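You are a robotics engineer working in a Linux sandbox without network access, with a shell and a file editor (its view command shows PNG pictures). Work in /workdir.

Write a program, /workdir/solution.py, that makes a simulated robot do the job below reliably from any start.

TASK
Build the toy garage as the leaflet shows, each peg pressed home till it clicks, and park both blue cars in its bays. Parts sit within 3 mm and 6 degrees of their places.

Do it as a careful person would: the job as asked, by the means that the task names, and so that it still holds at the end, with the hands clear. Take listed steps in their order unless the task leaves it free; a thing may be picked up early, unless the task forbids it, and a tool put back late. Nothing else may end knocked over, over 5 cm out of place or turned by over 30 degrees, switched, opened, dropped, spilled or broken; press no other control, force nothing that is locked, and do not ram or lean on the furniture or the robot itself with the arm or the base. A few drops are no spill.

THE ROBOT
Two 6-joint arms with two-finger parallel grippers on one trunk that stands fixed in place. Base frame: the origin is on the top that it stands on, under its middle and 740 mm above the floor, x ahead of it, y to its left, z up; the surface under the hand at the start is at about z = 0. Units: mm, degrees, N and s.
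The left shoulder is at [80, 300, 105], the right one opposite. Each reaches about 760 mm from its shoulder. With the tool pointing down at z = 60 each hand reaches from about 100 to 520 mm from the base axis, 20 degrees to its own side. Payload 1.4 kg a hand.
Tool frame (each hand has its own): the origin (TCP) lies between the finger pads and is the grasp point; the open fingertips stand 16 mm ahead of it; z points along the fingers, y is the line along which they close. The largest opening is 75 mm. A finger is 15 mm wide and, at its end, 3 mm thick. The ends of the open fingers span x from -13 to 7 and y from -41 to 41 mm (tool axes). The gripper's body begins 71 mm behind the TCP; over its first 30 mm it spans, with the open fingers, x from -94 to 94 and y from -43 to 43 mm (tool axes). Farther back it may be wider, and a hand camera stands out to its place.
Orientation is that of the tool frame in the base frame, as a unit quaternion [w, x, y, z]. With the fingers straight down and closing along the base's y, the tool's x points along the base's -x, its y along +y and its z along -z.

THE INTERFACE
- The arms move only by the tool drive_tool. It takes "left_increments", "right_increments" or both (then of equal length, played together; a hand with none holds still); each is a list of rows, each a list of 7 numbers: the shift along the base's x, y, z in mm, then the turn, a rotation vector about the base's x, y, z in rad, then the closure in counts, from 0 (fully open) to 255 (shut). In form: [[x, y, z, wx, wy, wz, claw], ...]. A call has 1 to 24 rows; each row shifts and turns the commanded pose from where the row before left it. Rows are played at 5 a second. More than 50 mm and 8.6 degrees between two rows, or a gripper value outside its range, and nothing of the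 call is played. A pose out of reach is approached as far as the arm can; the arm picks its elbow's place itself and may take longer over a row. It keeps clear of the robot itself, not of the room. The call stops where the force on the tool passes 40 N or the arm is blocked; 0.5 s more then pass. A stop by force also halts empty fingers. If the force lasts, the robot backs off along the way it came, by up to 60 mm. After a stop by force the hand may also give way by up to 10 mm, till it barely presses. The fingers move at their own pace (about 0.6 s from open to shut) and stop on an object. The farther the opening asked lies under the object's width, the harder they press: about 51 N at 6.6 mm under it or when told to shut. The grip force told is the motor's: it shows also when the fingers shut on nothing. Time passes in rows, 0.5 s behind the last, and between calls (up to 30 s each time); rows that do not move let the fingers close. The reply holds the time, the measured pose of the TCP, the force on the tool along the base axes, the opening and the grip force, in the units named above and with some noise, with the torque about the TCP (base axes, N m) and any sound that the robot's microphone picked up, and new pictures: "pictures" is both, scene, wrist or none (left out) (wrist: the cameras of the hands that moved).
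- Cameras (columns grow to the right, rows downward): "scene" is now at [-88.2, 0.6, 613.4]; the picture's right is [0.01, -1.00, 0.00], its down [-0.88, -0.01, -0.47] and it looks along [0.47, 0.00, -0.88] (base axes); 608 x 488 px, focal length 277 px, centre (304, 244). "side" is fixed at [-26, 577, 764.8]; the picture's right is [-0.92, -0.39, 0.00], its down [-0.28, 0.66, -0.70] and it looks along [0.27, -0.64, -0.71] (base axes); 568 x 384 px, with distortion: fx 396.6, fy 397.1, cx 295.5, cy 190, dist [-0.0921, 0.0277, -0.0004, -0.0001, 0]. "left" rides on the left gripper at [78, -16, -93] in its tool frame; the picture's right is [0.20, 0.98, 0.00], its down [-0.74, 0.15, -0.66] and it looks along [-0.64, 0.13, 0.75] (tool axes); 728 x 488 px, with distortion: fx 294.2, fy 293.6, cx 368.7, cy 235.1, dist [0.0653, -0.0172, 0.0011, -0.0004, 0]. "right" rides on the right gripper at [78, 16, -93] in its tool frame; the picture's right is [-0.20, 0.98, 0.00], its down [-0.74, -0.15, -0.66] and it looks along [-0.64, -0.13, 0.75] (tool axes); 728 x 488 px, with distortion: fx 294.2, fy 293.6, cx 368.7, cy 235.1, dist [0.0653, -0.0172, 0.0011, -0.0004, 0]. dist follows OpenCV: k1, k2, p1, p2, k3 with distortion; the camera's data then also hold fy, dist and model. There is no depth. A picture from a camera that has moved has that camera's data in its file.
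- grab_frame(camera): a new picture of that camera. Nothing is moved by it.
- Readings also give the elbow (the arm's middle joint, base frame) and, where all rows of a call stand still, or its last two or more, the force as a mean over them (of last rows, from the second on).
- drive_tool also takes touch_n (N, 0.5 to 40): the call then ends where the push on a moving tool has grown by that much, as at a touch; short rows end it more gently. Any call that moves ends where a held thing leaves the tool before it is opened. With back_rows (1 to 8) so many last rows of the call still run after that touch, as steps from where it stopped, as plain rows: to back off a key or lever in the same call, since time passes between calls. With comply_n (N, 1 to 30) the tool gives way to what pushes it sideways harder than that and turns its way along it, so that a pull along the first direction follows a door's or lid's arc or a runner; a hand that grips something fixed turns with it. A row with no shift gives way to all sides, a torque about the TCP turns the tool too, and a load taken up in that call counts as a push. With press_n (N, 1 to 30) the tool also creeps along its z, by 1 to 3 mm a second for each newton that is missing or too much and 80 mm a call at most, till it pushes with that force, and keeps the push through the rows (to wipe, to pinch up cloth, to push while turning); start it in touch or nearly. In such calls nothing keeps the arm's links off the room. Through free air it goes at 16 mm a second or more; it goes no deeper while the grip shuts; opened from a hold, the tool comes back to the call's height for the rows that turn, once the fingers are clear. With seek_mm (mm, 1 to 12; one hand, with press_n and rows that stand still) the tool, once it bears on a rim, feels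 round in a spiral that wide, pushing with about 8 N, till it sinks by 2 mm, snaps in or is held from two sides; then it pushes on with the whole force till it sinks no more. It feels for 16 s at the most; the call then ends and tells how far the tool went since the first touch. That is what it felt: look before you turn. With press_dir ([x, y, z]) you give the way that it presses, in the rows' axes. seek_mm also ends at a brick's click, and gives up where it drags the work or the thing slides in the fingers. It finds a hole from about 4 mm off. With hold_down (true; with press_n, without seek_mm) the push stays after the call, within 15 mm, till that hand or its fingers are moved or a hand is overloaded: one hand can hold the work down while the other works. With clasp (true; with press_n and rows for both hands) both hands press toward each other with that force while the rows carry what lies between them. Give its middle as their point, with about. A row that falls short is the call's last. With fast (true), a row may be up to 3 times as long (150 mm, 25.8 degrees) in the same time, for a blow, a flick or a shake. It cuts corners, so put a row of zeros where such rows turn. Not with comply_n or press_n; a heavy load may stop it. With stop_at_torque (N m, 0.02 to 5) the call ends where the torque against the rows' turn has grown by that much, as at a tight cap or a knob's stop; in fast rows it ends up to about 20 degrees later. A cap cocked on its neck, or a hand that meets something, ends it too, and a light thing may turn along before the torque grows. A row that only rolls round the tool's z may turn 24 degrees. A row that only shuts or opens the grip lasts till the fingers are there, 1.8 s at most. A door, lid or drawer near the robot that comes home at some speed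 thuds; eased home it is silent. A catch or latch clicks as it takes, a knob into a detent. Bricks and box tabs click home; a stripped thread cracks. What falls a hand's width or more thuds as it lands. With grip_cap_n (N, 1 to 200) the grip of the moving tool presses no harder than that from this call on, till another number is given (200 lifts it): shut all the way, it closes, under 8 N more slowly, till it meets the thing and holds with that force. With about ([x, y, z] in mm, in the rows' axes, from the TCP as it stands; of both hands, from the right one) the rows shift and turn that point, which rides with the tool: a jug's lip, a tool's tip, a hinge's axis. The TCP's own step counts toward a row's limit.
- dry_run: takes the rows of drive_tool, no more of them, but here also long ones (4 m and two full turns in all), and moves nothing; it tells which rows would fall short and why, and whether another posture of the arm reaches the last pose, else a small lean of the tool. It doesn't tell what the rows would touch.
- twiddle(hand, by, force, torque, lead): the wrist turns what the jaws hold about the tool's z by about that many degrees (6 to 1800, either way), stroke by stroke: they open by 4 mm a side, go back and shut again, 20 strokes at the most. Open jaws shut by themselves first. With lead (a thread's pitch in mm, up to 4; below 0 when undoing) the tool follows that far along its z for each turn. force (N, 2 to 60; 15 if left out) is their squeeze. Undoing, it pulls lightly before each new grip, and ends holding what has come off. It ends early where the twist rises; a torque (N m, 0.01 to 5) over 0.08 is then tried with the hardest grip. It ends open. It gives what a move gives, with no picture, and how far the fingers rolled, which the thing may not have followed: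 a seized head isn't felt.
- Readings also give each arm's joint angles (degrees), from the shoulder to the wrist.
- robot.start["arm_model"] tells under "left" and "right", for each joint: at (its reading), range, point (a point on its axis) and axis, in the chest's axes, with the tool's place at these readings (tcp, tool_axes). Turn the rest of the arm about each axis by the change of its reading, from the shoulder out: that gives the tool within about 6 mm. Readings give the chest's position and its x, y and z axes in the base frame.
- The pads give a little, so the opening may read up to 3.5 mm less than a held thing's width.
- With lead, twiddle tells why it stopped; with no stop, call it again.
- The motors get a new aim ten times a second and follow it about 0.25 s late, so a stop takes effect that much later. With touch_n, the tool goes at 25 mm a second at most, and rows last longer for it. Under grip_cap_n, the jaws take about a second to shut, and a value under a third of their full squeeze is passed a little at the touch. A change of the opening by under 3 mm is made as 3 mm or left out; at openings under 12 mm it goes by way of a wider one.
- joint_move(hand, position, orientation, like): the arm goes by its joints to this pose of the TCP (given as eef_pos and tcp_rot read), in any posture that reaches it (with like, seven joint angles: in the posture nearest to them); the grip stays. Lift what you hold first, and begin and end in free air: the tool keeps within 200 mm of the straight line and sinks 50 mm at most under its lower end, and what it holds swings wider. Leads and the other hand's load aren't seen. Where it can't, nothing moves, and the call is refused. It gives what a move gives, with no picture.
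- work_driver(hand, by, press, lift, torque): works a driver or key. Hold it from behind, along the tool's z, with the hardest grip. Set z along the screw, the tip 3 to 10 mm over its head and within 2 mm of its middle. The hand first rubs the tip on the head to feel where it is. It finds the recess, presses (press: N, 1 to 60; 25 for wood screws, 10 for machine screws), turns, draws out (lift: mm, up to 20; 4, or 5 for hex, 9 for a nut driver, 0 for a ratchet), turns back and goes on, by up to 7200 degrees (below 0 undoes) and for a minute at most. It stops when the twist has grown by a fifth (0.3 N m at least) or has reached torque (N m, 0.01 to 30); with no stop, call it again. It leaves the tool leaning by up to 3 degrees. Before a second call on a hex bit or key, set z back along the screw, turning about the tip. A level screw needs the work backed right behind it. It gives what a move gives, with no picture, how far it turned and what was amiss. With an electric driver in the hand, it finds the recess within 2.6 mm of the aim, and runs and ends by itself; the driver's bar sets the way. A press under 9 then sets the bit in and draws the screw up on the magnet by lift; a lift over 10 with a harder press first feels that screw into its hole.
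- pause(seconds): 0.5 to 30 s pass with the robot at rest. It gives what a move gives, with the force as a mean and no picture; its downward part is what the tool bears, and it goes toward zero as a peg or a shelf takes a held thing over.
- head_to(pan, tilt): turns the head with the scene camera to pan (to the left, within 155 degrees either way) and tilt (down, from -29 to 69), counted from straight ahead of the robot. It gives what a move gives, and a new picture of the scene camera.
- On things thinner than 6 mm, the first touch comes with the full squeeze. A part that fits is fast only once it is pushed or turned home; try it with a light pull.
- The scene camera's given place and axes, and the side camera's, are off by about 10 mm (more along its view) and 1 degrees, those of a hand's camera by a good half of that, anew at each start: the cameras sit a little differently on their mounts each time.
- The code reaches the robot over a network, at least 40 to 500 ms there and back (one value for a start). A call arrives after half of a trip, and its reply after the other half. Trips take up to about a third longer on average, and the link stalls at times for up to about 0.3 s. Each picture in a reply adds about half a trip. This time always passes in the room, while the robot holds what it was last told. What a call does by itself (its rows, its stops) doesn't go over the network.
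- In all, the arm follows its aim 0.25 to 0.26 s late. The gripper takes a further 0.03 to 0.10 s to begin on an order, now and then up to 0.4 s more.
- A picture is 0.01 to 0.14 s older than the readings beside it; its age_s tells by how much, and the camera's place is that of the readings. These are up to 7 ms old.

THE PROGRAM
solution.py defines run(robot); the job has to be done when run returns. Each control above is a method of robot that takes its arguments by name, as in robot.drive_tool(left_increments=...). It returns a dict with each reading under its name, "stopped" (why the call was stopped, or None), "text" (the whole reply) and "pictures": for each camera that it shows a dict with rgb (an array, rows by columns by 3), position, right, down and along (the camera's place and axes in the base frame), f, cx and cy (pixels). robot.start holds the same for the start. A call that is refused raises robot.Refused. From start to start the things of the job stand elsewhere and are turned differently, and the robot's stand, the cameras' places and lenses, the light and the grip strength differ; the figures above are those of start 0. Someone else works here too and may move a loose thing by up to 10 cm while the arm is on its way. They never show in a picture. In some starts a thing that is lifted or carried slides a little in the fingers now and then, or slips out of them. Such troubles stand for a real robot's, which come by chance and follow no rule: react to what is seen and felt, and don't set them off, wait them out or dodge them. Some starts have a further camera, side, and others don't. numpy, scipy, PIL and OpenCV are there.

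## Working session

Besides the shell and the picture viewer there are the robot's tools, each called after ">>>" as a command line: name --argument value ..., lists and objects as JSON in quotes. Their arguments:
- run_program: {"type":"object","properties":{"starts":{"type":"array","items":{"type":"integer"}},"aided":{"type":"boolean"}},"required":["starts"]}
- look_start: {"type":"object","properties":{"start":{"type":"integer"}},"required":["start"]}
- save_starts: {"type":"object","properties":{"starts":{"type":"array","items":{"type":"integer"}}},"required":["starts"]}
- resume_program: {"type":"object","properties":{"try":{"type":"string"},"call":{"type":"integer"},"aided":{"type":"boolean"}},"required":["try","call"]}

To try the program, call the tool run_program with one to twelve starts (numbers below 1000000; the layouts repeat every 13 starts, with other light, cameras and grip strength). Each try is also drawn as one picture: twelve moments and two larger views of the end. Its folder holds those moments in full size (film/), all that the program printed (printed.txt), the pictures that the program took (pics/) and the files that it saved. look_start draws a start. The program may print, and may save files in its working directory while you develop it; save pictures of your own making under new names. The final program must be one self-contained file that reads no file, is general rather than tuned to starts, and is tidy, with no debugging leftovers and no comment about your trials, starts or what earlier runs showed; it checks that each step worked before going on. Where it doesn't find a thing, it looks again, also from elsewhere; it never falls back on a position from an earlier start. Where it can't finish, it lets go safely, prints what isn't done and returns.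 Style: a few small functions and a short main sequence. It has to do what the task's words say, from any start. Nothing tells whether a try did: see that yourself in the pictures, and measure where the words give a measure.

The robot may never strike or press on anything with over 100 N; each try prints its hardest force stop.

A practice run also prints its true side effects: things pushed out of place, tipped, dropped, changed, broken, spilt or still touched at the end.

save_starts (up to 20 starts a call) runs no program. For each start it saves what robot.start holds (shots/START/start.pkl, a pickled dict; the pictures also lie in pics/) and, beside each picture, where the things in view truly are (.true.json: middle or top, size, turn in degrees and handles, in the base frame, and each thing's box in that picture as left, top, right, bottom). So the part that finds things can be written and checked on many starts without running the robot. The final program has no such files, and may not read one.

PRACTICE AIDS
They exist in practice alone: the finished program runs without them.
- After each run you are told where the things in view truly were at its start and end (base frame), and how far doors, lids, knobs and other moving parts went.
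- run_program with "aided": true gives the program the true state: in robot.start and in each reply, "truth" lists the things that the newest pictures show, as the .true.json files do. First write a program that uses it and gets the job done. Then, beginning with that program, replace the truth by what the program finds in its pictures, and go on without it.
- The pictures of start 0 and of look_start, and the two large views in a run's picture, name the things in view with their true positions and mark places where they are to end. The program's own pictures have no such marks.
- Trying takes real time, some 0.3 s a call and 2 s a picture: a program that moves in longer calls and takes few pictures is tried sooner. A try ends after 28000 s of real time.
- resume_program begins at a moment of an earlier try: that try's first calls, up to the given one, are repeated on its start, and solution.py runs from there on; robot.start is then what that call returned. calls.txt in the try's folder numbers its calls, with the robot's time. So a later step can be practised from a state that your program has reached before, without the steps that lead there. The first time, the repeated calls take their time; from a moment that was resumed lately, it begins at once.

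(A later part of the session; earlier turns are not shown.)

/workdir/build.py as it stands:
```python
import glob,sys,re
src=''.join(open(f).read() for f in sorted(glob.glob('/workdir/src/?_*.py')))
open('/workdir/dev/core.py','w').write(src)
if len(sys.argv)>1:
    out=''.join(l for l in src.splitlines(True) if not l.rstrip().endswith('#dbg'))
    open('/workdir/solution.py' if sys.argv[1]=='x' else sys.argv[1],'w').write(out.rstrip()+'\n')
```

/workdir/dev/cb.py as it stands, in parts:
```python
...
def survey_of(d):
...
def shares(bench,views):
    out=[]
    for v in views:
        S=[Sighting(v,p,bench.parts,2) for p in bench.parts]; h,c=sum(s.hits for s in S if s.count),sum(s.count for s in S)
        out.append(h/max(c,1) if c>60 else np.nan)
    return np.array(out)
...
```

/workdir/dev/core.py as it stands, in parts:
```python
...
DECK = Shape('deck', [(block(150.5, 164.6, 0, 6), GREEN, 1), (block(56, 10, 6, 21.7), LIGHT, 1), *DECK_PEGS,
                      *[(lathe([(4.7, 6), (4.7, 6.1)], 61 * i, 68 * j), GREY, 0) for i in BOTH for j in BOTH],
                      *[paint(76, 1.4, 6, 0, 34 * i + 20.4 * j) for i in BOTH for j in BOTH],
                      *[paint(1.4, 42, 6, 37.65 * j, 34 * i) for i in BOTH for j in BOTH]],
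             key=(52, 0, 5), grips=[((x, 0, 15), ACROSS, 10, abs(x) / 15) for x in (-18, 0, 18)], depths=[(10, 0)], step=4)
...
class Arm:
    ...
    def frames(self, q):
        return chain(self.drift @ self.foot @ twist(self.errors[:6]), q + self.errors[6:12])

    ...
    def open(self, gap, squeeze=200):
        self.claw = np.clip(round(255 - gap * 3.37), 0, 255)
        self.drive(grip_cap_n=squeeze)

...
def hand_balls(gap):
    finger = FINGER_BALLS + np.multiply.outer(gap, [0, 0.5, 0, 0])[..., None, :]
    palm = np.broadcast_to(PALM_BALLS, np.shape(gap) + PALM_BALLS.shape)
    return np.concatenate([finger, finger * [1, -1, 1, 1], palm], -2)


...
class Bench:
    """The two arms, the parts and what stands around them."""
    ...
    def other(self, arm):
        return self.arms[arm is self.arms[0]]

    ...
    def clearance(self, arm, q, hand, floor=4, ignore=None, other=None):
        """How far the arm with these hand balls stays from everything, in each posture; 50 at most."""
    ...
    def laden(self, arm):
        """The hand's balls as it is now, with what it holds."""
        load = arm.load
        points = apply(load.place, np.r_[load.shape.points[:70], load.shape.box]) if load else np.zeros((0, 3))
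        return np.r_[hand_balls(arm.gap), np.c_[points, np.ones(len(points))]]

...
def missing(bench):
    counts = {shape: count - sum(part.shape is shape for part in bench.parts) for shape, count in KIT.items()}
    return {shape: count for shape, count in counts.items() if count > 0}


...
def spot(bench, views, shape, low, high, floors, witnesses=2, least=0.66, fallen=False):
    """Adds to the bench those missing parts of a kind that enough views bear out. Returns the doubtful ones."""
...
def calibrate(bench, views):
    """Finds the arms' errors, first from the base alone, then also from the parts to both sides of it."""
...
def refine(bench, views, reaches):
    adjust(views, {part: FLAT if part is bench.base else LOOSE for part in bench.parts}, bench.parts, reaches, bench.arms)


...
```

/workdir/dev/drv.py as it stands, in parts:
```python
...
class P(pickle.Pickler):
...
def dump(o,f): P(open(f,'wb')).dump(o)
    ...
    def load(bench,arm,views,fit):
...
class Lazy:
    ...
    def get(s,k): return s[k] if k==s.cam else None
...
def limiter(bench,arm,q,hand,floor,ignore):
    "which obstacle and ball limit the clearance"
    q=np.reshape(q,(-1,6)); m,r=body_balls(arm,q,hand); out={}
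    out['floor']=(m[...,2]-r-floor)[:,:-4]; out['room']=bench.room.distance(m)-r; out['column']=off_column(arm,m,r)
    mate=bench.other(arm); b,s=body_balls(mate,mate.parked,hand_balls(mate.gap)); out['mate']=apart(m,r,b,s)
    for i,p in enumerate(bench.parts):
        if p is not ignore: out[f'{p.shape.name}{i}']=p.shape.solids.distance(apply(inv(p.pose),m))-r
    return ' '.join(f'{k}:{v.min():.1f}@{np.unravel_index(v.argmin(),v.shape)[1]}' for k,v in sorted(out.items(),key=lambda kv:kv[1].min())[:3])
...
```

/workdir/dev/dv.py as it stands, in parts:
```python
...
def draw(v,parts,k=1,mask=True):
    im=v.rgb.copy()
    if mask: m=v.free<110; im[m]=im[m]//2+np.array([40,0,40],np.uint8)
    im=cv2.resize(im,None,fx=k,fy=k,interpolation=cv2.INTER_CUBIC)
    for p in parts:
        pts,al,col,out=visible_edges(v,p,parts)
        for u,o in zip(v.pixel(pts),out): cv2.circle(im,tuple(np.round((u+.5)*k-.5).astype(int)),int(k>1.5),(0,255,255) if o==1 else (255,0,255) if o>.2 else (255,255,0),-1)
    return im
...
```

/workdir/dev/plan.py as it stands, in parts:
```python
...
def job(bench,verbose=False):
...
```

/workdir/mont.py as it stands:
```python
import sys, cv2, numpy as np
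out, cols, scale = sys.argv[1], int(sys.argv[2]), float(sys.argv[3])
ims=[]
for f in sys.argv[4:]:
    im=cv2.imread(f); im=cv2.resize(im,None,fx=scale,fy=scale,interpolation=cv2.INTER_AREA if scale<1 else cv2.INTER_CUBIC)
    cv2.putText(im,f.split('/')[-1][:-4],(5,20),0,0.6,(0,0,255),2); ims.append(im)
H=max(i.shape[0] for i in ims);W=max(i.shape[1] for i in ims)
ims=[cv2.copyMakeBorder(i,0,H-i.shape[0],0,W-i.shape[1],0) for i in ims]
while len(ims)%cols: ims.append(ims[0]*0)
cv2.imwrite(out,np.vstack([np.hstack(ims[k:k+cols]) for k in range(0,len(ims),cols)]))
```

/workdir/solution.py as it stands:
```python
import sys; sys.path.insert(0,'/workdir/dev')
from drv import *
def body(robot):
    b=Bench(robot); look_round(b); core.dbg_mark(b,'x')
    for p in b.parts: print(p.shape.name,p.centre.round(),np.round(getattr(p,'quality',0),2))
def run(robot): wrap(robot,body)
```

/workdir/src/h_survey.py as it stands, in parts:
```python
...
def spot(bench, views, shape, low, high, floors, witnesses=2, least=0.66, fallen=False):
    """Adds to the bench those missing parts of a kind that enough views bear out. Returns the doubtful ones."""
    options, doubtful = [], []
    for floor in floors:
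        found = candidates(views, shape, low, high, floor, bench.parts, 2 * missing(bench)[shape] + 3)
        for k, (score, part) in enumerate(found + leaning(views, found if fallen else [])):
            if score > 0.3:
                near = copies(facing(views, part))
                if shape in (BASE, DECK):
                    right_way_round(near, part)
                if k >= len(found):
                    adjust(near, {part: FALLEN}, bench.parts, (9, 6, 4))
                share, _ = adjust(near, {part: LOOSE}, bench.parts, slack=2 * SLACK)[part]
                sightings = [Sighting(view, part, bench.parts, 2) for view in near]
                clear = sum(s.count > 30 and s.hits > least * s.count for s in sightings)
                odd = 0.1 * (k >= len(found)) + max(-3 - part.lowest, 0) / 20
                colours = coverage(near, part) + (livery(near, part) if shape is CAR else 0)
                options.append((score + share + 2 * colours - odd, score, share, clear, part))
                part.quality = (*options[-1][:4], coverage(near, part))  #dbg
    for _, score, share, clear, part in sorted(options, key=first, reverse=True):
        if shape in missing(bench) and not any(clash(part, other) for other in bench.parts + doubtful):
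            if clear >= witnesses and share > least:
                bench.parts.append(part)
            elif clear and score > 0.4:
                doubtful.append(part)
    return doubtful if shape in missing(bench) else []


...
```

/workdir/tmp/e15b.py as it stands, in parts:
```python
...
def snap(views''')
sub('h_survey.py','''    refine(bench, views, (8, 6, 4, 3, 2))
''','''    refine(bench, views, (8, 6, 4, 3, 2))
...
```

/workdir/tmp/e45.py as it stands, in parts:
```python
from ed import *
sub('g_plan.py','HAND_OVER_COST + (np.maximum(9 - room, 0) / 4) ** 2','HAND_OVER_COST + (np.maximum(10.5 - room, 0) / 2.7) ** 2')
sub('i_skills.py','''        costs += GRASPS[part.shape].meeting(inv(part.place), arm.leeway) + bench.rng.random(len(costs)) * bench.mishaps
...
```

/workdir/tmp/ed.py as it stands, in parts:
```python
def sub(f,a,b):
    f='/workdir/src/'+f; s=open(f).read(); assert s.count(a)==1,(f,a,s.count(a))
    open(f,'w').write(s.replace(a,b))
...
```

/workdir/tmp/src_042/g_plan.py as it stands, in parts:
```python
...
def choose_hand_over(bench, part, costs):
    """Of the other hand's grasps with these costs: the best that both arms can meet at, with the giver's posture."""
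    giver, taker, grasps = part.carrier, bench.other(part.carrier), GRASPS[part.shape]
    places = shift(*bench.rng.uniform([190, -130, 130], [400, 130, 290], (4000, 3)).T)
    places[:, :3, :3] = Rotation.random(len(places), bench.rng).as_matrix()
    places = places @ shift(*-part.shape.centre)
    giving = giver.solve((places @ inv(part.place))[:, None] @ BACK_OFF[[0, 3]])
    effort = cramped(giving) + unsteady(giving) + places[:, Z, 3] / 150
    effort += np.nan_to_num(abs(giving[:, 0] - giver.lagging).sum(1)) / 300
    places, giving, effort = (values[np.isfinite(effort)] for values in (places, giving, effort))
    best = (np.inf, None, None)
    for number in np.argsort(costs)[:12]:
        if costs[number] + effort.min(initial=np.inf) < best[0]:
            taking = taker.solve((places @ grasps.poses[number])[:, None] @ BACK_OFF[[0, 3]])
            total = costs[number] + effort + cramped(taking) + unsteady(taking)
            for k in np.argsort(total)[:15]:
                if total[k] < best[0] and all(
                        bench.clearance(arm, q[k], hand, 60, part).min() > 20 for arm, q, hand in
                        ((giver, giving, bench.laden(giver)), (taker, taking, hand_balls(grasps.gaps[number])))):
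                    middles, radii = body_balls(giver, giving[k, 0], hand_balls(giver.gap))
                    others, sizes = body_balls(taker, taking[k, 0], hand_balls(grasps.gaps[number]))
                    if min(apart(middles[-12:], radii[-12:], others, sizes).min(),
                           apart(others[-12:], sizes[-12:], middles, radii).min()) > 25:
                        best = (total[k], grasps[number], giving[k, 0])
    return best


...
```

View /workdir/tmp/m.png

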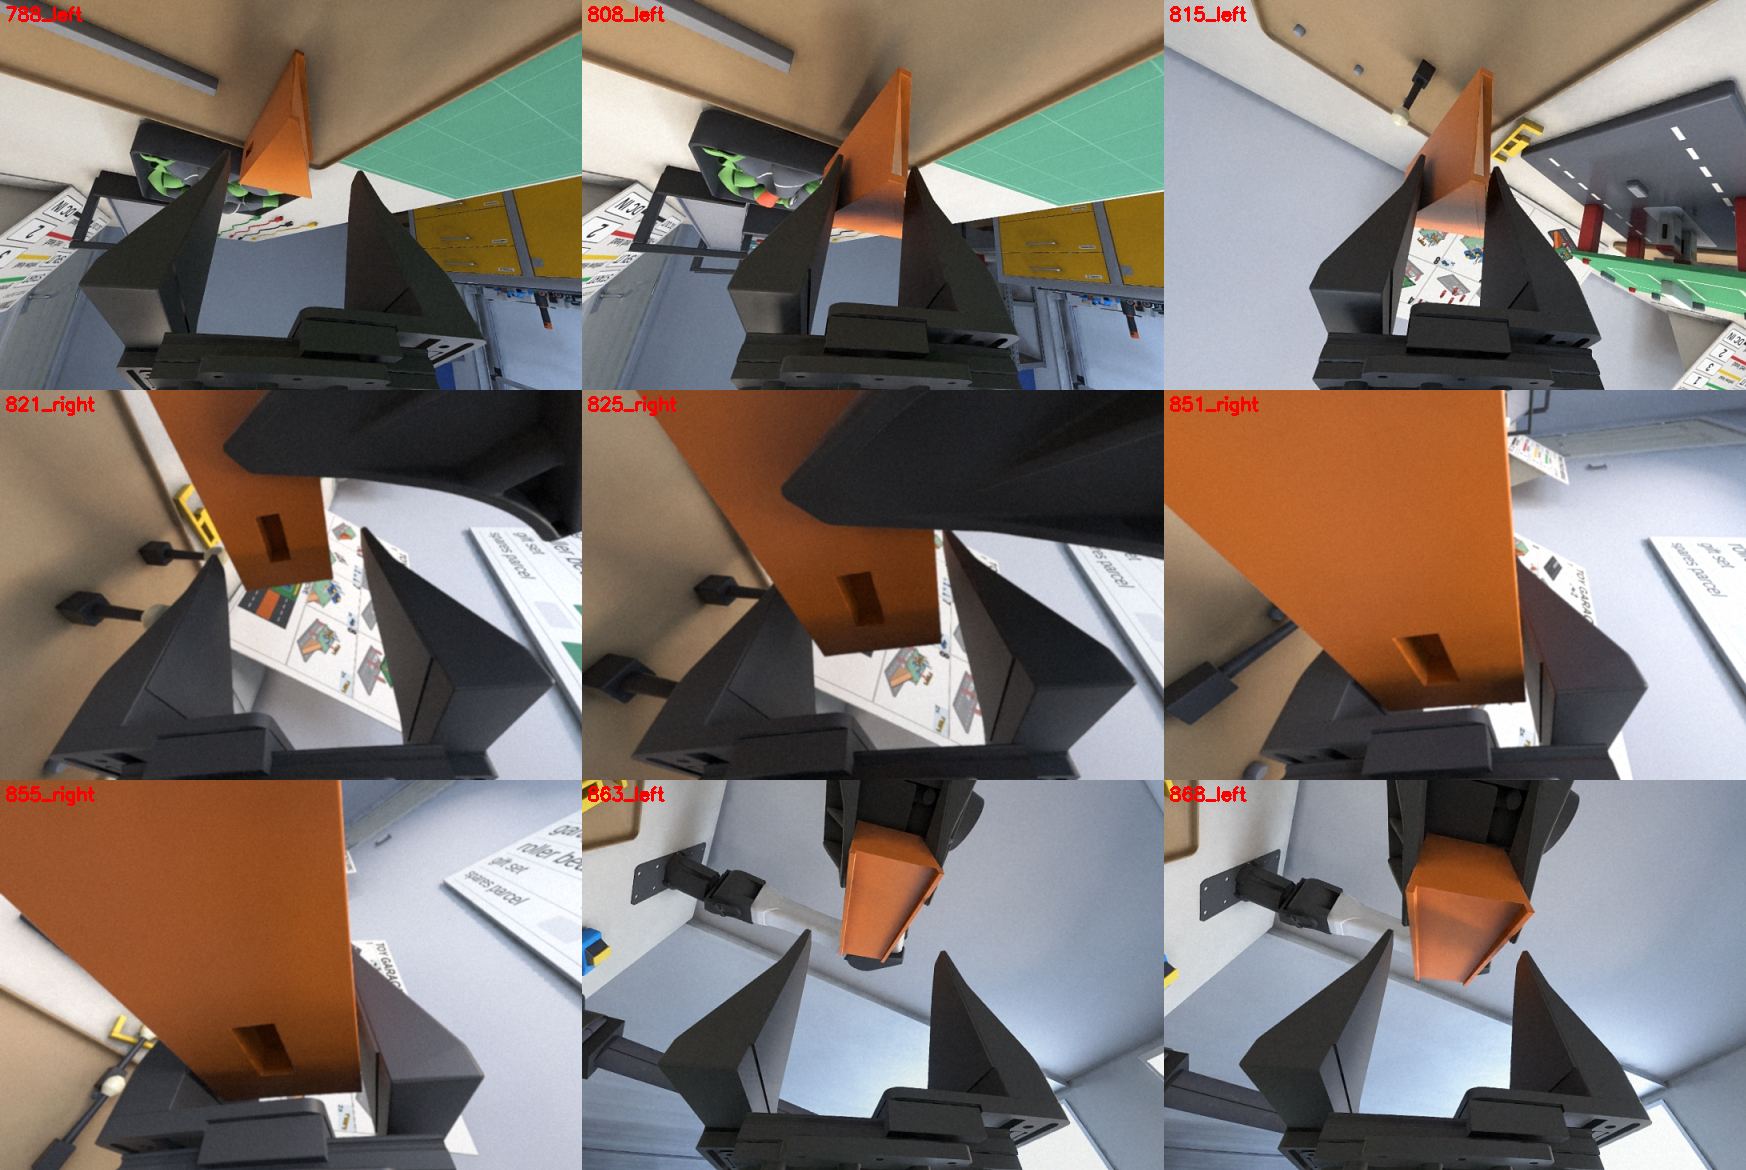

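```bash
sleep 420; cd /workdir; cat tmp/new1.txt tmp/new2.txt | cut -c1-170; sed -n 620,660p runs/040_start119/out.txt | cut -c1-200
```

```text
033_start74 t19 views 0.901 bad 0 worst [0.82 0.84 0.85] slack 0.90 err 1.83 3.3 minshare 0.85 mincov 0.43 missing []
033_start75 t20 views 0.878 bad 1 worst [0.6  0.77 0.78] slack 1.18 err 1.67 4.7 minshare 0.80 mincov 0.47 missing []
033_start76 t17 views 0.889 bad 1 worst [0.63 0.8  0.82] slack 1.18 err 1.57 3.2 minshare 0.78 mincov 0.49 missing []
033_start77 t20 views 0.896 bad 0 worst [0.8  0.81 0.83] slack 0.95 err 1.23 2.3 minshare 0.79 mincov 0.42 missing ['car']
033_start78 t21 views 0.913 bad 0 worst [0.83 0.86 0.88] slack 0.79 err 1.45 2.8 minshare 0.80 mincov 0.55 missing []
033_start79 t22 views 0.893 bad 0 worst [0.81 0.84 0.85] slack 1.16 err 1.32 2.5 minshare 0.77 mincov 0.53 missing []
033_start80 t23 views 0.921 bad 0 worst [0.77 0.78 0.9 ] slack 0.87 err 1.07 1.9 minshare 0.84 mincov 0.48 missing []
033_start81 t24 views 0.916 bad 0 worst [0.86 0.87 0.88] slack 0.90 err 1.53 3.0 minshare 0.83 mincov 0.59 missing []
033_start82 t21 views 0.899 bad 1 worst [0.44 0.83 0.87] slack 1.26 err 1.12 2.5 minshare 0.82 mincov 0.56 missing []
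033_start86 t20 views 0.912 bad 0 worst [0.8  0.82 0.86] slack 1.10 err 1.46 2.5 minshare 0.84 mincov 0.57 missing ['sign']
035_start83 t23 views 0.915 bad 0 worst [0.8  0.84 0.84] slack 0.90 err 1.14 2.3 minshare 0.80 mincov 0.55 missing ['pillar']
037_start90 t20 views 0.920 bad 0 worst [0.82 0.85 0.88] slack 0.83 err 1.26 2.3 minshare 0.84 mincov 0.40 missing ['car']
037_start91 t19 views 0.911 bad 0 worst [0.83 0.83 0.89] slack 1.08 err 1.49 2.9 minshare 0.76 mincov 0.57 missing []
037_start92 t19 views 0.907 bad 0 worst [0.81 0.84 0.86] slack 1.55 err 1.22 2.1 minshare 0.81 mincov 0.55 missing ['pump']
037_start94 t23 views 0.899 bad 0 worst [0.77 0.83 0.85] slack 0.87 err 1.35 2.5 minshare 0.78 mincov 0.56 missing []
037_start95 t22 views 0.894 bad 1 worst [0.45 0.85 0.88] slack 1.33 err 1.28 2.5 minshare 0.81 mincov 0.51 missing []
037_start96 t22 views 0.913 bad 0 worst [0.86 0.86 0.86] slack 0.87 err 1.17 2.3 minshare 0.82 mincov 0.54 missing []
037_start97 t20 views 0.904 bad 0 worst [0.79 0.82 0.84] slack 0.89 err 1.12 1.9 minshare 0.82 mincov 0.59 missing ['car']
038_start110 t19 views 0.884 bad 0 worst [0.79 0.79 0.82] slack 0.86 err 1.18 1.8 minshare 0.78 mincov 0.54 missing ['car']
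038_start113 t19 views 0.909 bad 0 worst [0.81 0.85 0.85] slack 0.81 err 1.72 3.2 minshare 0.82 mincov 0.39 missing []
038_start116 t21 views 0.918 bad 0 worst [0.75 0.84 0.88] slack 0.85 err 1.37 2.6 minshare 0.83 mincov 0.43 missing ['car']
038_start117 t20 views 0.920 bad 0 worst [0.84 0.86 0.88] slack 0.78 err 1.35 2.6 minshare 0.86 mincov 0.56 missing []
== checkpoint 1138 railing cpu 134 clock 1409.2
pick railing [198.53  43.34   4.38] right (np.int64(24), np.int64(37)) [-0.   -0.01 -1.  ]
  open 54.4 37
    [1150] look right [ 0.43 -0.52 -0.6   0.16  0.45 -0.18] railing:0.99/99 tray:0.94/16
      track railing [0.86 0.8  0.8  0.6  0.67] [-0.06  0.04  0.22  0.21  0.17  0.  ]
  line [-0.39  1.85 -1.11 -0.38 -0.32  0.06] [ 0.  -0.2  0.8]
    [1154] look right [ 0.22 -2.25  0.27  0.14  0.04  0.24] railing:0.14/98 tray:0.92/13
      track railing [0.15 0.08 0.24 0.23 0.18] [ 39.63 -21.27   0.44   1.06  -0.13  18.35]
a railing is not where it was
  search [220.    63.77  15.  ] 1 {'railing': 1} 0
  search [225.38 -64.85  81.44] 1 {'railing': 1} 6
  search [215.19  96.77   2.41] 1 {'railing': 1} 5
== checkpoint 1180 railing cpu 179 clock 1518.6
pick railing [217.53  86.72   0.13] left (np.int64(9), np.int64(22)) [ 0.11  0.09 -0.99]
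  open 21.8 22
    [1186] look left [ 0.31  0.41 -3.03 -0.71  0.39  0.25] tray:0.92/48 railing:0.96/46
      track railing [0.78 0.7  0.53 0.61 0.37] [-0.03  0.11 -0.21  0.05 -0.08 -0.04]
  line [-0.61  2.38 -0.07 -0.41 -0.1   0.32] [-0.6 -0.2  1.1]
    [1190] look left [ 1.07  0.82 -2.43  0.85  0.47 -0.08] tray:0.94/34 railing:0.90/49
      track railing [0.76 0.69 0.52 0.63 0.45] [-0.06  0.06 -0.2   0.06 -0.06 -0.02]
  line [ -0.12   1.44 -13.06   0.6    0.1   -0.05] [-0.4 -1.3 13.9]
the left hand has met something
== checkpoint 1196 railing cpu 182 clock 1545.2
pick railing [217.08  87.17   0.41] left (np.int64(9), np.int64(22)) [ 0.11  0.09 -0.99]
  open 21.8 22
    [1204] look left [-1.69  1.91  1.32 -0.06  0.14  0.31] railing:0.98/48
      track railing [0.72 0.61 0.74 0.56 0.64] [-29.72  11.09   3.49   2.19  -2.58  -0.95]
  line [ 1.74 -0.28 -1.23 -0.38 -0.18 -0.16] [ 0.5 -2.6  0.6]
    [1208] look left [-2.36  1.34 -1.16 -0.01 -0.    0.16] railing:0.56/48
      track railing [0.57 0.49 0.56 0.32 0.27] [ 0.46 -1.05  0.25  0.01  0.05  0.29]
  line [ 0.27  0.34  0.61 -0.29 -0.17 -0.13] [-0.7 -0.2 -0.1]
  at grasp [ 0.27  0.34  0.61 -0.29 -0.17 -0.13] [-0.7 -0.2 -0.1]
    soft 0.0 [-0.2 -0.1 -1.1]
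    shut 0.0 [ 0.1 -0.1  0.3]
    shut 0.0 [-0.8 -0.9 -0.9]
  gap 0.0 9 [-0.8 -0.9 -0.9]
a railing is not where it was
  search [180.   103.77  15.  ] 1 {'railing': 1} 0
  search [217.72  -7.57 113.64] 1 {'railing': 1} 6
== checkpoint 1236 railing cpu 199 clock 1600.8
pick railing [ 217.39 -123.57    8.62] right (np.int64(24), np.int64(37)) [ 0.   -0.01 -1.  ]
```

```bash
cd /workdir/tmp; cat > e15c.py <<'E'
from ed import *
sub('h_survey.py','for _, score, share, clear, part in sorted(options','for merit, score, share, clear, part in sorted(options')
sub('h_survey.py','if clear >= witnesses and share > least:','if clear >= witnesses and share > least and merit > 2.3 * least:')
sub('g_plan.py','bench.clearance(arm, q[k], hand, 60, part).min() > 20 for arm, q, hand in','bench.clearance(arm, q[k], hand, 60, part).min() > 30 for arm, q, hand in')
sub('g_plan.py','((giver, giving, bench.laden(giver)), (taker, taking, hand_balls(grasps.gaps[number])))):','((giver, giving, bench.laden(giver)), (taker, taking, hand_balls(75)))):')
E
python e15c.py; sleep 400; cd ..; cat tmp/new1.txt tmp/new2.txt | cut -c1-170 | tail -n +12 | grep -v "037_\|038_start11[0367]"; pgrep -f cb.py
```

```text
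035_start84 t20 views 0.910 bad 0 worst [0.76 0.86 0.88] slack 0.99 err 1.28 2.2 minshare 0.84 mincov 0.58 missing ['car']
035_start85 t23 views 0.934 bad 0 worst [0.84 0.86 0.86] slack 1.08 err 1.41 2.7 minshare 0.84 mincov 0.56 missing []
035_start86 t21 views 0.915 bad 0 worst [0.82 0.83 0.87] slack 1.07 err 1.49 2.6 minshare 0.80 mincov 0.55 missing []
035_start87 t17 views 0.879 bad 0 worst [0.78 0.79 0.83] slack 0.81 err 1.67 2.7 minshare 0.79 mincov 0.24 missing ['pillar', 'pump']
035_start88 t21 views 0.886 bad 1 worst [0.68 0.81 0.83] slack 1.18 err 1.15 2.1 minshare 0.74 mincov 0.56 missing []
035_start89 t19 views 0.888 bad 0 worst [0.79 0.81 0.83] slack 0.95 err 1.70 3.0 minshare 0.81 mincov 0.50 missing []
036_start100 t17 views 0.909 bad 0 worst [0.81 0.82 0.85] slack 0.71 err 1.26 2.3 minshare 0.79 mincov 0.27 missing ['pillar', 'railing']
036_start101 t22 views 0.912 bad 0 worst [0.84 0.84 0.85] slack 0.83 err 1.07 2.0 minshare 0.76 mincov 0.55 missing []
036_start102 t19 views 0.871 bad 0 worst [0.81 0.81 0.83] slack 1.08 err 1.86 3.2 minshare 0.79 mincov 0.55 missing []
036_start103 t19 views 0.897 bad 0 worst [0.74 0.82 0.83] slack 0.86 err 1.22 2.2 minshare 0.85 mincov 0.41 missing ['car']
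036_start104 t19 views 0.902 bad 0 worst [0.81 0.85 0.86] slack 0.89 err 1.43 2.8 minshare 0.78 mincov 0.56 missing []
038_start118 t22 views 0.892 bad 0 worst [0.76 0.81 0.85] slack 1.03 err 1.19 2.0 minshare 0.83 mincov 0.54 missing []
040_start119 t24 views 0.924 bad 0 worst [0.77 0.82 0.89] slack 0.88 err 1.12 2.1 minshare 0.83 mincov 0.57 missing []
040_start120 t22 views 0.923 bad 0 worst [0.86 0.88 0.89] slack 0.91 err 1.46 2.7 minshare 0.83 mincov 0.58 missing []
040_start121 t22 views 0.907 bad 1 worst [0.46 0.86 0.88] slack 1.19 err 1.08 2.1 minshare 0.82 mincov 0.44 missing ['sign']
040_start122 t22 views 0.912 bad 0 worst [0.85 0.85 0.87] slack 0.82 err 1.20 2.3 minshare 0.80 mincov 0.53 missing []
040_start123 t19 views 0.899 bad 0 worst [0.81 0.85 0.85] slack 1.17 err 1.04 1.5 minshare 0.85 mincov 0.56 missing ['car']
040_start124 t22 views 0.916 bad 0 worst [0.86 0.87 0.88] slack 1.09 err 1.54 2.8 minshare 0.82 mincov 0.55 missing []
040_start125 t21 views 0.917 bad 0 worst [0.79 0.87 0.88] slack 1.04 err 1.51 2.6 minshare 0.84 mincov 0.52 missing []
040_start126 t18 views 0.904 bad 0 worst [0.8  0.83 0.87] slack 0.84 err 2.31 4.8 minshare 0.80 mincov 0.47 missing ['sign', 'railing']
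040_start127 t22 views 0.897 bad 0 worst [0.82 0.84 0.86] slack 1.02 err 1.33 2.3 minshare 0.75 mincov 0.53 missing []
29151
29154
```

```bash
cd /workdir; python build.py; cd dev; export OMP_NUM_THREADS=1 OPENBLAS_NUM_THREADS=1; cat > b16.py <<'E'
from cb import *
for d in sys.argv[1:]:
    bench,views=survey_of(d); calibrate(bench,views)
    low, high = np.array([-60, bench.middle - 520]), np.array([520, bench.middle + 480])
    for shape in missing(bench): spot(bench, views, shape, low, high, [14 if shape is DECK else 2])
    refine(bench,views,(3,2)); s=shares(bench,views); v=views[np.nanargmin(s)]; print(d,v.n,np.nanmin(s),np.round(v.slack,1))
    cv2.imwrite(f'/workdir/tmp/bad_{d}.png',draw(v,bench.parts)[:,:,::-1])
E
python b16.py 033_start82 037_start95 040_start121 042_start137; cd ..; python mont.py tmp/m.png 2 1.2 tmp/bad_*.png;  cat tmp/new1.txt tmp/new2.txt | cut -c1-170 | grep "036_start10[5-9]\|042_\|128"
```

```text
033_start82 55 0.44320712694877507 [-1.  -2.4 -0.8  0.4 -0.7  0.4]
037_start95 58 0.4534313725490196 [-1.1 -2.9 -0.9  0.5 -0.7  0.4]
040_start121 55 0.48106904231625836 [-0.8 -2.3 -0.7  0.5 -0.6  0.5]
042_start137 47 0.5145631067961165 [-1.6  0.3 -0.4 -0.1 -0.2  0.2]
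036_start105 t22 views 0.893 bad 0 worst [0.81 0.82 0.82] slack 1.18 err 1.22 2.0 minshare 0.77 mincov 0.42 missing []
036_start106 t25 views 0.892 bad 0 worst [0.77 0.79 0.81] slack 0.86 err 1.20 2.3 minshare 0.84 mincov 0.56 missing []
036_start107 t29 views 0.896 bad 0 worst [0.76 0.85 0.87] slack 0.93 err 6.81 22.0 minshare 0.84 mincov 0.58 missing ['sign']
036_start108 t31 views 0.905 bad 1 worst [0.44 0.88 0.9 ] slack 1.22 err 1.05 2.1 minshare 0.86 mincov 0.43 missing ['sign']
040_start128 t17 views 0.886 bad 0 worst [0.81 0.83 0.84] slack 1.00 err 2.19 4.7 minshare 0.67 mincov 0.54 missing ['car', 'pump']
042_start131 t28 views 0.903 bad 0 worst [0.77 0.84 0.85] slack 1.01 err 1.26 2.1 minshare 0.77 mincov 0.52 missing []
042_start132 t29 views 0.899 bad 0 worst [0.79 0.82 0.83] slack 0.83 err 1.14 2.0 minshare 0.83 mincov 0.54 missing ['pillar', 'pump']
042_start133 t32 views 0.922 bad 0 worst [0.85 0.86 0.89] slack 1.07 err 1.70 3.4 minshare 0.83 mincov 0.56 missing []
```

View /workdir/tmp/m.png

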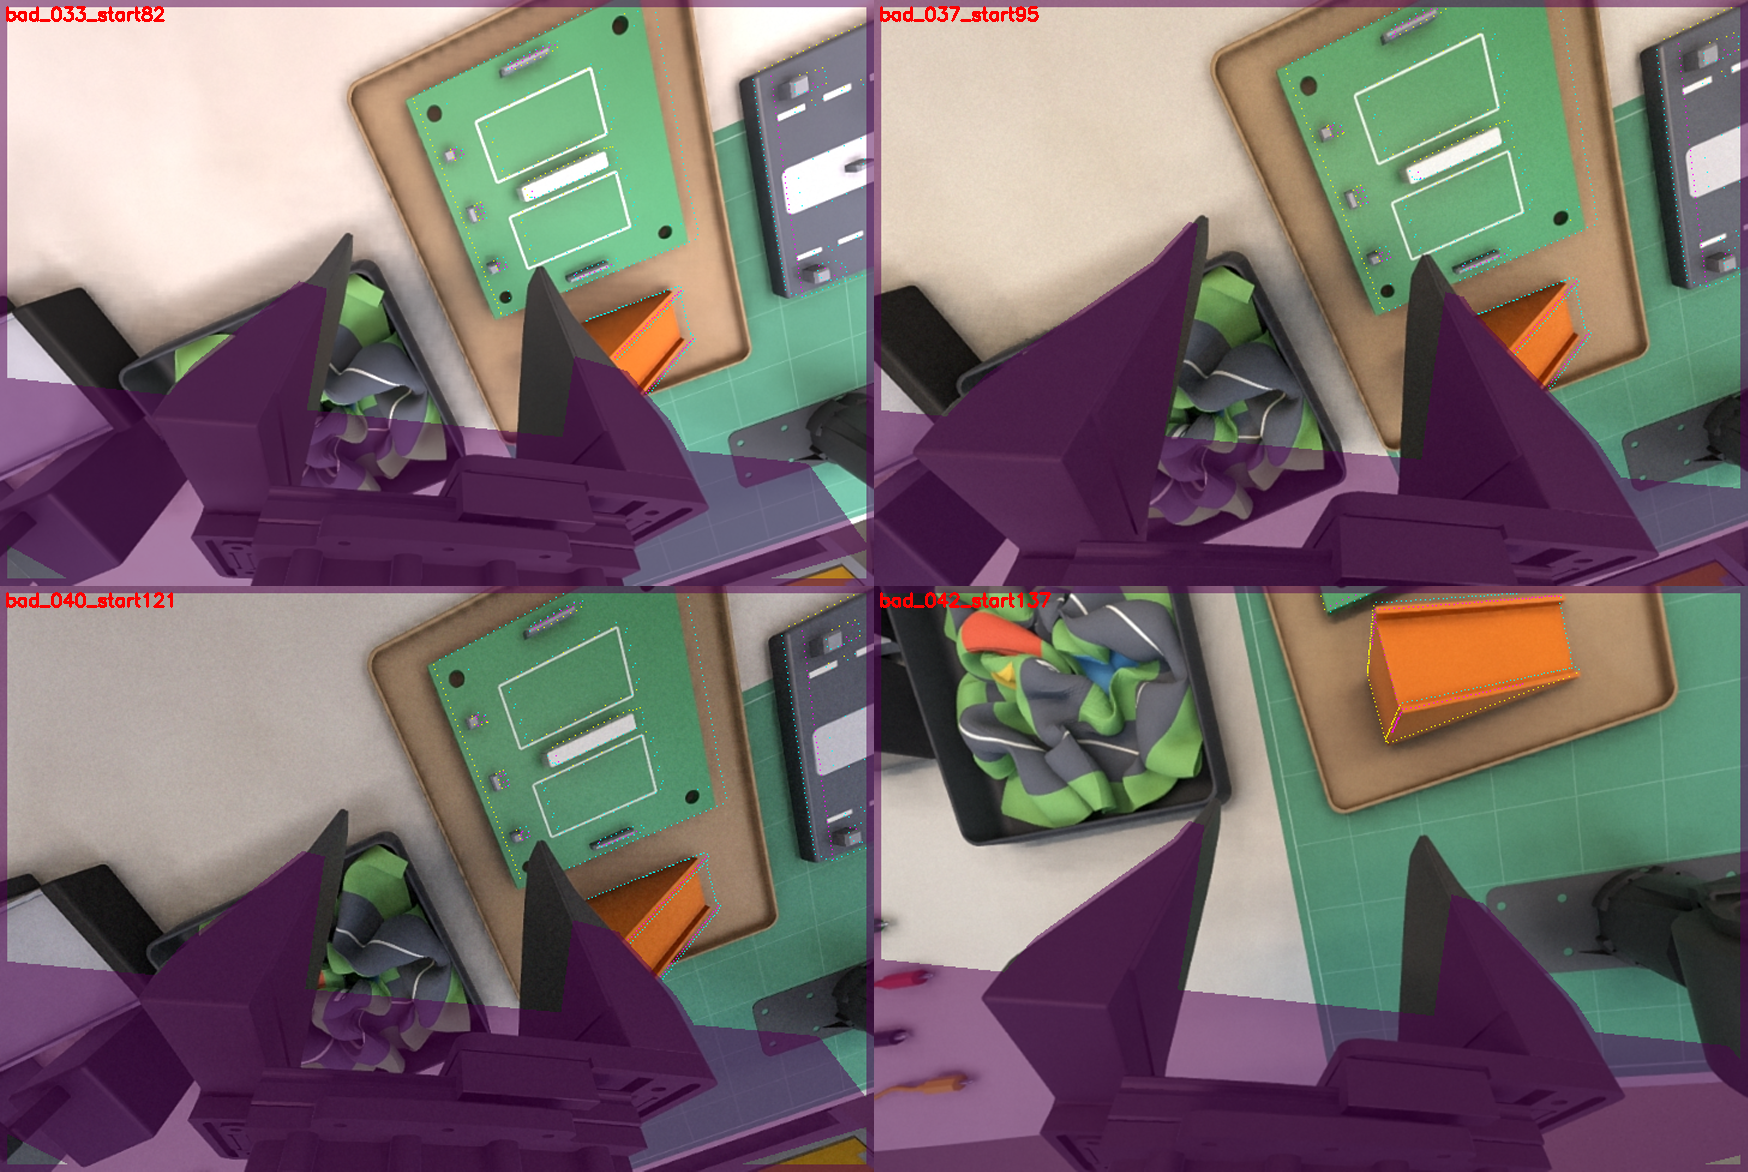

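```bash
cd /workdir/dev; export OMP_NUM_THREADS=1 OPENBLAS_NUM_THREADS=1; head -12 ../runs/040_start121/out.txt | cut -c1-200; cat > b17.py <<'E'
from cb import *
d=sys.argv[1]
bench,views=survey_of(d); ref=core.refine
def refine2(b,vs,r):
    print('before',shares(b,vs).round(2)); print(np.array([v.slack for v in vs])[7:10].round(1)); ref(b,vs,r); print('after',shares(b,vs).round(2)); print(np.array([v.slack for v in vs])[7:10].round(1))
core.refine=refine2
print([v.n for v in views]); print(np.array([v.q for v in views]).round())
calibrate(bench,views)
E
python b17.py 040_start121; python - <<'E'
from drv import *
log=pickle.load(open('/workdir/runs/040_start121/log.pkl','rb'))
for n in range(36,52):
    k,a,r=log[n]
    if k=='drive_tool': print(n,len(list(a.values())[0]),r['left_joint angles'],r['left_ft_force'],r['left_wrist_torque'],[p.get('age_s') for p in r['pictures'].values()])
E
```

```text
  search [ 335.93 -190.45   36.07] 1 {'sign': 1} 1
  tray [ 355.89 -103.69    0.      0.02   -0.01 -179.4 ] [0.8  0.8  0.8  0.8  0.69 0.56 0.69 0.56]
  tray [ 329.33  484.42    0.      0.02    0.02 -179.74] [0.77 0.78 0.77 0.75]
== checkpoint 97 pump cpu 42 clock 170.2
pick pump [ 374.25 -114.02   12.38] right (np.int64(27), np.int64(40)) [ 0.51 -0.03 -0.86]
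  open 56.9 40
    [103] look right [ 0.73  0.05  1.13 -0.37  0.2   0.06] pillar:1.00/2 pillar:1.00/55 pillar:1.00/54 car:0.81/112 railing:0.94/170 pump:1.00/87 pump:0.93/150 lamp:1.00/45 lamp:0.89/113 sign:1.00/154
      track pump [0.92 0.85 0.85 0.85 0.85] [-0.01 -0.2  -1.2  -0.17 -0.13  0.02]
  line [ 0.79  0.42  0.   -0.09  0.14  0.15] [ 0.1 -0.3  1.1]
    [107] look right [-0.14  0.12  0.7  -0.07  0.05  0.01] pillar:0.00/0 pillar:1.00/59 car:0.81/103 railing:0.94/170 pump:0.88/83 pump:0.88/145 lamp:1.00/26 lamp:0.94/106 sign:0.99/136 tray:0.97/37
      track pump [0.87 0.8  0.8  0.8  0.8 ] [ 0.29 -0.11 -0.18  0.43 -0.13  0.02]
  line [ 1.03 -1.12  0.2   0.33  0.13 -0.13] [-0.2  0.3  0.6]
[8, 15, 20, 27, 35, 40, 44, 50, 55, 59, 67, 74, 81, 86, 93, 100, 105, 112]
[[-45.  20.  78.  78. -11. -88.]
 [-63.  32.  66.  75.  24. 101.]
 [-46. -12. 119.  78.  26.  83.]
 [ 15. -10. 117.  68. -24. -91.]
 [-38.   2.  99.  76.  -3.  77.]
 [-39. -38. 122.  79.   6.  88.]
 [ 34. -23. 117.  78.  -6. 101.]
 [ 51.  10.  87.  77.  13. -20.]
 [ 57.  31.  68.  78. -24. -86.]
 [ 28.   3.  98.  62.  -1. -97.]
 [ 61.  42.  47.  63.   7.  95.]
 [ 75.  42.  51.  67. -22. -82.]
 [ 36.  24.  80.  63.  35. 105.]
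 [ 64.  10.  98.  38.   3.  97.]
 [ 86.   2. 106.  69. -27. -93.]
 [ 24. -16. 114.  77.   4.  62.]
 [ 28.  21.  75.  77.   0. -53.]
 [ 28.  22.  75.  71.   4. 104.]]
before [0.4  0.43 0.81 0.85 0.71 0.52 0.48 0.26 0.4  0.26 0.71 0.66 0.62 0.66 0.59 0.39 0.4  0.74]
[[0. 0. 0. 0. 0. 0.]
 [0. 0. 0. 0. 0. 0.]
 [0. 0. 0. 0. 0. 0.]]
after [0.85 0.89 0.96 0.97 0.96 0.93 0.88 0.89 0.48 0.81 0.95 0.95 0.98 0.95 0.91 0.87 0.9  0.9 ]
[[ 0.9 -0.2 -1.   0.2  0.3 -0.2]
 [ 0.1 -0.1  1.   0.7 -0.3  0.7]
 [ 0.1 -0.3  0.9 -0.4  0.3  0.1]]
before [0.85 0.88 0.96 0.89 0.96 0.93 0.9  0.89 0.67 0.84 0.96 0.96 0.98 0.96 0.91 0.86 0.9  0.9 ]
[[ 2.6 -0.7 -3.5 -0.4  0.1 -0.5]
 [ 6.3  1.4  0.   1.  -2.1  1.3]
 [-0.5 -0.7  0.  -0.5  0.7 -0.3]]
after [0.85 0.89 0.96 0.97 0.96 0.93 0.93 0.89 0.46 0.86 0.96 0.93 0.98 0.95 0.91 0.86 0.9  0.9 ]
[[ 1.4 -0.1 -1.1  0.2  0.3 -0.1]
 [-0.9 -2.   0.   0.5 -0.3  0.5]
 [ 0.7  0.4  0.4 -0.3  0.2 -0.2]]
37 1 [-34.2, -22.9, 0.0, 116.7, 77.6, 83.9, -101.2] [0.1, -0.9, -0.6] [0.01, 0.03, 0.05] [0.045]
39 24 [-50.9, 10.6, 0.0, 86.6, 76.6, 102.6, 19.7] [-1.4, -0.9, -0.2] [-0.02, 0.0, -0.02] []
41 1 [-50.9, 10.7, 0.0, 86.6, 76.6, 102.6, 19.7] [-0.3, -0.7, -0.1] [-0.02, -0.02, 0.01] [0.023]
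43 17 [-57.6, 31.0, 0.0, 67.5, 78.6, 65.9, 86.5] [-0.1, -0.5, 0.6] [-0.02, 0.01, 0.01] []
45 1 [-57.6, 31.0, 0.0, 67.5, 78.6, 65.8, 86.5] [0.8, 0.7, -0.5] [0.04, -0.01, -0.02] [0.04]
47 10 [-28.2, 3.3, 0.0, 97.9, 62.0, 89.2, 96.6] [0.9, 0.6, 0.4] [-0.03, 0.01, -0.04] []
49 1 [-28.2, 3.3, 0.0, 97.9, 62.0, 89.2, 96.7] [0.6, 0.3, 0.5] [-0.01, 0.01, -0.04] [0.049]
51 19 [-49.8, -34.9, 0.0, 99.8, 55.3, 90.2, 0.5] [-0.5, 0.1, 0.5] [0.02, 0.0, -0.01] []
```

```bash
cd /workdir/dev; export OMP_NUM_THREADS=1 OPENBLAS_NUM_THREADS=1; cat > plan2.py <<'E'
from plan import *
import plan
core.locate=None
E
(timeout 560 python plan.py 0 1 2 3 4 5 6 > ../tmp/p1.txt 2>&1 & timeout 560 python plan.py 7 8 9 10 11 12 > ../tmp/p2.txt 2>&1; wait); cat ../tmp/p1.txt ../tmp/p2.txt | sed 's/(w[^)]*)//g' | cut -c1-330
```

```text
0 base [257.  -7.] 45.0 pum:1r pumH:2l pil:1r pil:1r pil:2r pil:1r dec:0l ram:1l sig:1r lam:1r lam:1r car:3r car:2r rai:2r raiH:3l 42
1 base [328. 211.] -162.0 pumH:1l pumH:2l pil:5l pil:3l pilHH:1l pilHH:2l dec:0l ram:1l sig:10l lam:4l lam:5l car:0l car:0l raiH:2l raiH:2l 47
2 base [391. 197.] -98.0 pumH:1l pumH:1l pil:2l pil:3l pil:2l pilHH:1l dec:0l ramHH:2l sig:6l lam:3l lam:3l car:3l car:4l raiH:5l raiH:1l 44
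3 base [321. 208.] -16.0 pumH:0l pumHHH:1l pil:1l pilHH:1l pilHH:1l pil:6r dec:10l ramHH:1l sigHH:1l lam:3l lam:4l car:0l car:3l raiH:1l raiH:1l 50
4 base [305. 200.] -89.0 pumH:0l pumHH:1l pil:2l pil:1l pil:4l pilHH:0l dec:0l ramHH:1l sigHHH:1l lam:2l lam:3l car:2l car:4r raiH:2l raiH:2l 48
5 base [308. 198.] -177.0 pumH:1l pumH:2l pil:3l pil:3l pil:5r pil:3l decH:1r ram:1l sig:7l lam:2l lam:3l carHH:3l carHHH:2l rai:2l rai:2l 44
6 base [290. 268.] -95.0 pum:1l pumH:1l pil:1l pil:1l pil:1l pilHH:0l dec:0l ramHH:1l sig:1l lam:1l lam:1l car:3l car:3l raiH:1l raiH:7l 45
7 base [246. 129.] -178.0 pumH:1l pumH:1l pil:5l pil:3l pil:2r pilHH:1l dec:0l ram:1l sigHH:2l lam:3l lam:3l car:3r car:2r rai:3r raiH:2l 50
8 base [287. 233.] 161.0 pumH:1l pumHH:1l pil:2l pilHH:1l pil:2l pilHH:1l dec:0l ramHH:4l !no free way for the left arm !no free way for the left arm !no free way for the left arm FAILED sig:6l lam:3l lam:2l car:1l carH:6l raiH:1l raiH:2l 51
Traceback (most recent call last):
  File "/workdir/dev/plan.py", line 75, in <module>
    st,_,yaw=a.partition(':'); bench=load(int(st.rstrip('v'))); t=time.time()
                                     ~~~~^^^^^^^^^^^^^^^^^^^^^
  File "/workdir/dev/plan.py", line 47, in load
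    for shape in missing(bench):
                 ~~~~~~~^^^^^^^
  File "/workdir/dev/core.py", line 1532, in missing
    counts = {shape: count - sum(part.shape is shape for part in bench.parts) for shape, count in KIT.items()}
                                                                 ^^^^^^^^^^^
AttributeError: 'tuple' object has no attribute 'parts'
```

```bash
cd /workdir/dev; export OMP_NUM_THREADS=1 OPENBLAS_NUM_THREADS=1; cp $(ls ../runs/037_start100/cp*.pkl | head -1) ../tmp/b9.pkl; cat > b18.py <<'E'
from plan import *
route=Bench.route
def route2(self,arm,goal,floor=4):
    try: return route(self,arm,goal,floor)
    except Trouble:
        hand=self.laden(arm); ends=np.array([arm.lagging,goal]); o=self.other(arm)
        print('NOWAY',arm.name,ends.round(),self.clearance(arm,ends,hand,floor,other=o.lagging),o.lagging.round(),floor)
        for q in ends: print('   ',arm.frames(q)[-1][:3,3].round(),limiter(self,arm,q,hand,floor,arm.load))
        dump((self,arm.name,goal,floor),'/workdir/tmp/noway.pkl')
        raise
Bench.route=route2
bench=load(8); rng=np.random.default_rng(0); bench.rng=np.random.default_rng(0)
print(job(bench))
E
(timeout 560 python plan.py 9 10 11 12 > ../tmp/p2.txt 2>&1 &  python b18.py; wait);  cat ../tmp/p2.txt | sed 's/(w[^)]*)//g' | cut -c1-330
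```

```text
NOWAY left [[-16.  14. 111. -54. -72. -72.]
 [-16. -16. 122.  69.  -1.   1.]] [50.   16.55] [  0. -35. 100.  55.   0.   0.] 4
    [409.  20. 271.] deck1:73.9@98 pillar4:83.6@98 pillar17:95.6@98
    [217. 256. 102.] deck1:16.6@104 column:22.6@180 base0:27.0@112
NOWAY left [[-16.  14. 111. -54. -72. -72.]
 [-16. -16. 122.  69.  -1.   1.]] [50.   16.55] [  0. -35. 100.  55.   0.   0.] 4
    [409.  20. 271.] deck1:73.9@98 pillar4:83.6@98 pillar17:95.6@98
    [217. 256. 102.] deck1:16.6@104 column:22.6@180 base0:27.0@112
NOWAY left [[-16.  14. 111. -54. -72. -72.]
 [-16. -16. 122.  69.  -1.   1.]] [50.   16.55] [  0. -35. 100.  55.   0.   0.] 4
    [409.  20. 271.] deck1:73.9@98 pillar4:83.6@98 pillar17:95.6@98
    [217. 256. 102.] deck1:16.6@104 column:22.6@180 base0:27.0@112
pumH:1l pumHH:1l pil:2l pilHH:1l pil:2l pilHH:1l dec:0l(w414 0.9 0.7 [  86. -288.  117.]) ramHH:4l !no free way for the left arm !no free way for the left arm !no free way for the left arm FAILED sig:6l lam:3l lam:2l car:1l carH:6l raiH:1l raiH:2l
9 base [223. -84.] -166.0 pum:1r pumH:2l pil:1r pil:2r pil:1r pil:1r dec:1l ram:2l sig:2r lam:2r lam:3r car:2r carH:4l raiHH:1r raiH:2l 42
10 base [333. 193.] 86.0 pumH:1l pumH:2l pil:2l pil:5r pil:2l pil:2r dec:0l ram:1l sig:4r lam:3l lam:4r car:2l carHH:3l raiH:3l raiH:1l 46
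11 base [ 271. -195.] 82.0 pumHH:0r pumHH:0r pil:1r pil:1r pil:1r pilHH:1r decHH:1l ramH:0r sig:1r lam:2r lam:1r car:3r car:3r raiHH:1r raiHH:1r 55
12 base [ 306. -194.] -149.0 pumHH:1r pumHH:1r pil:2r pil:1r pil:1r pil:1r dec:0r ram:2r sig:1r lam:3r lam:2r car:2r car:1r rai:2r raiHH:2r 48
```

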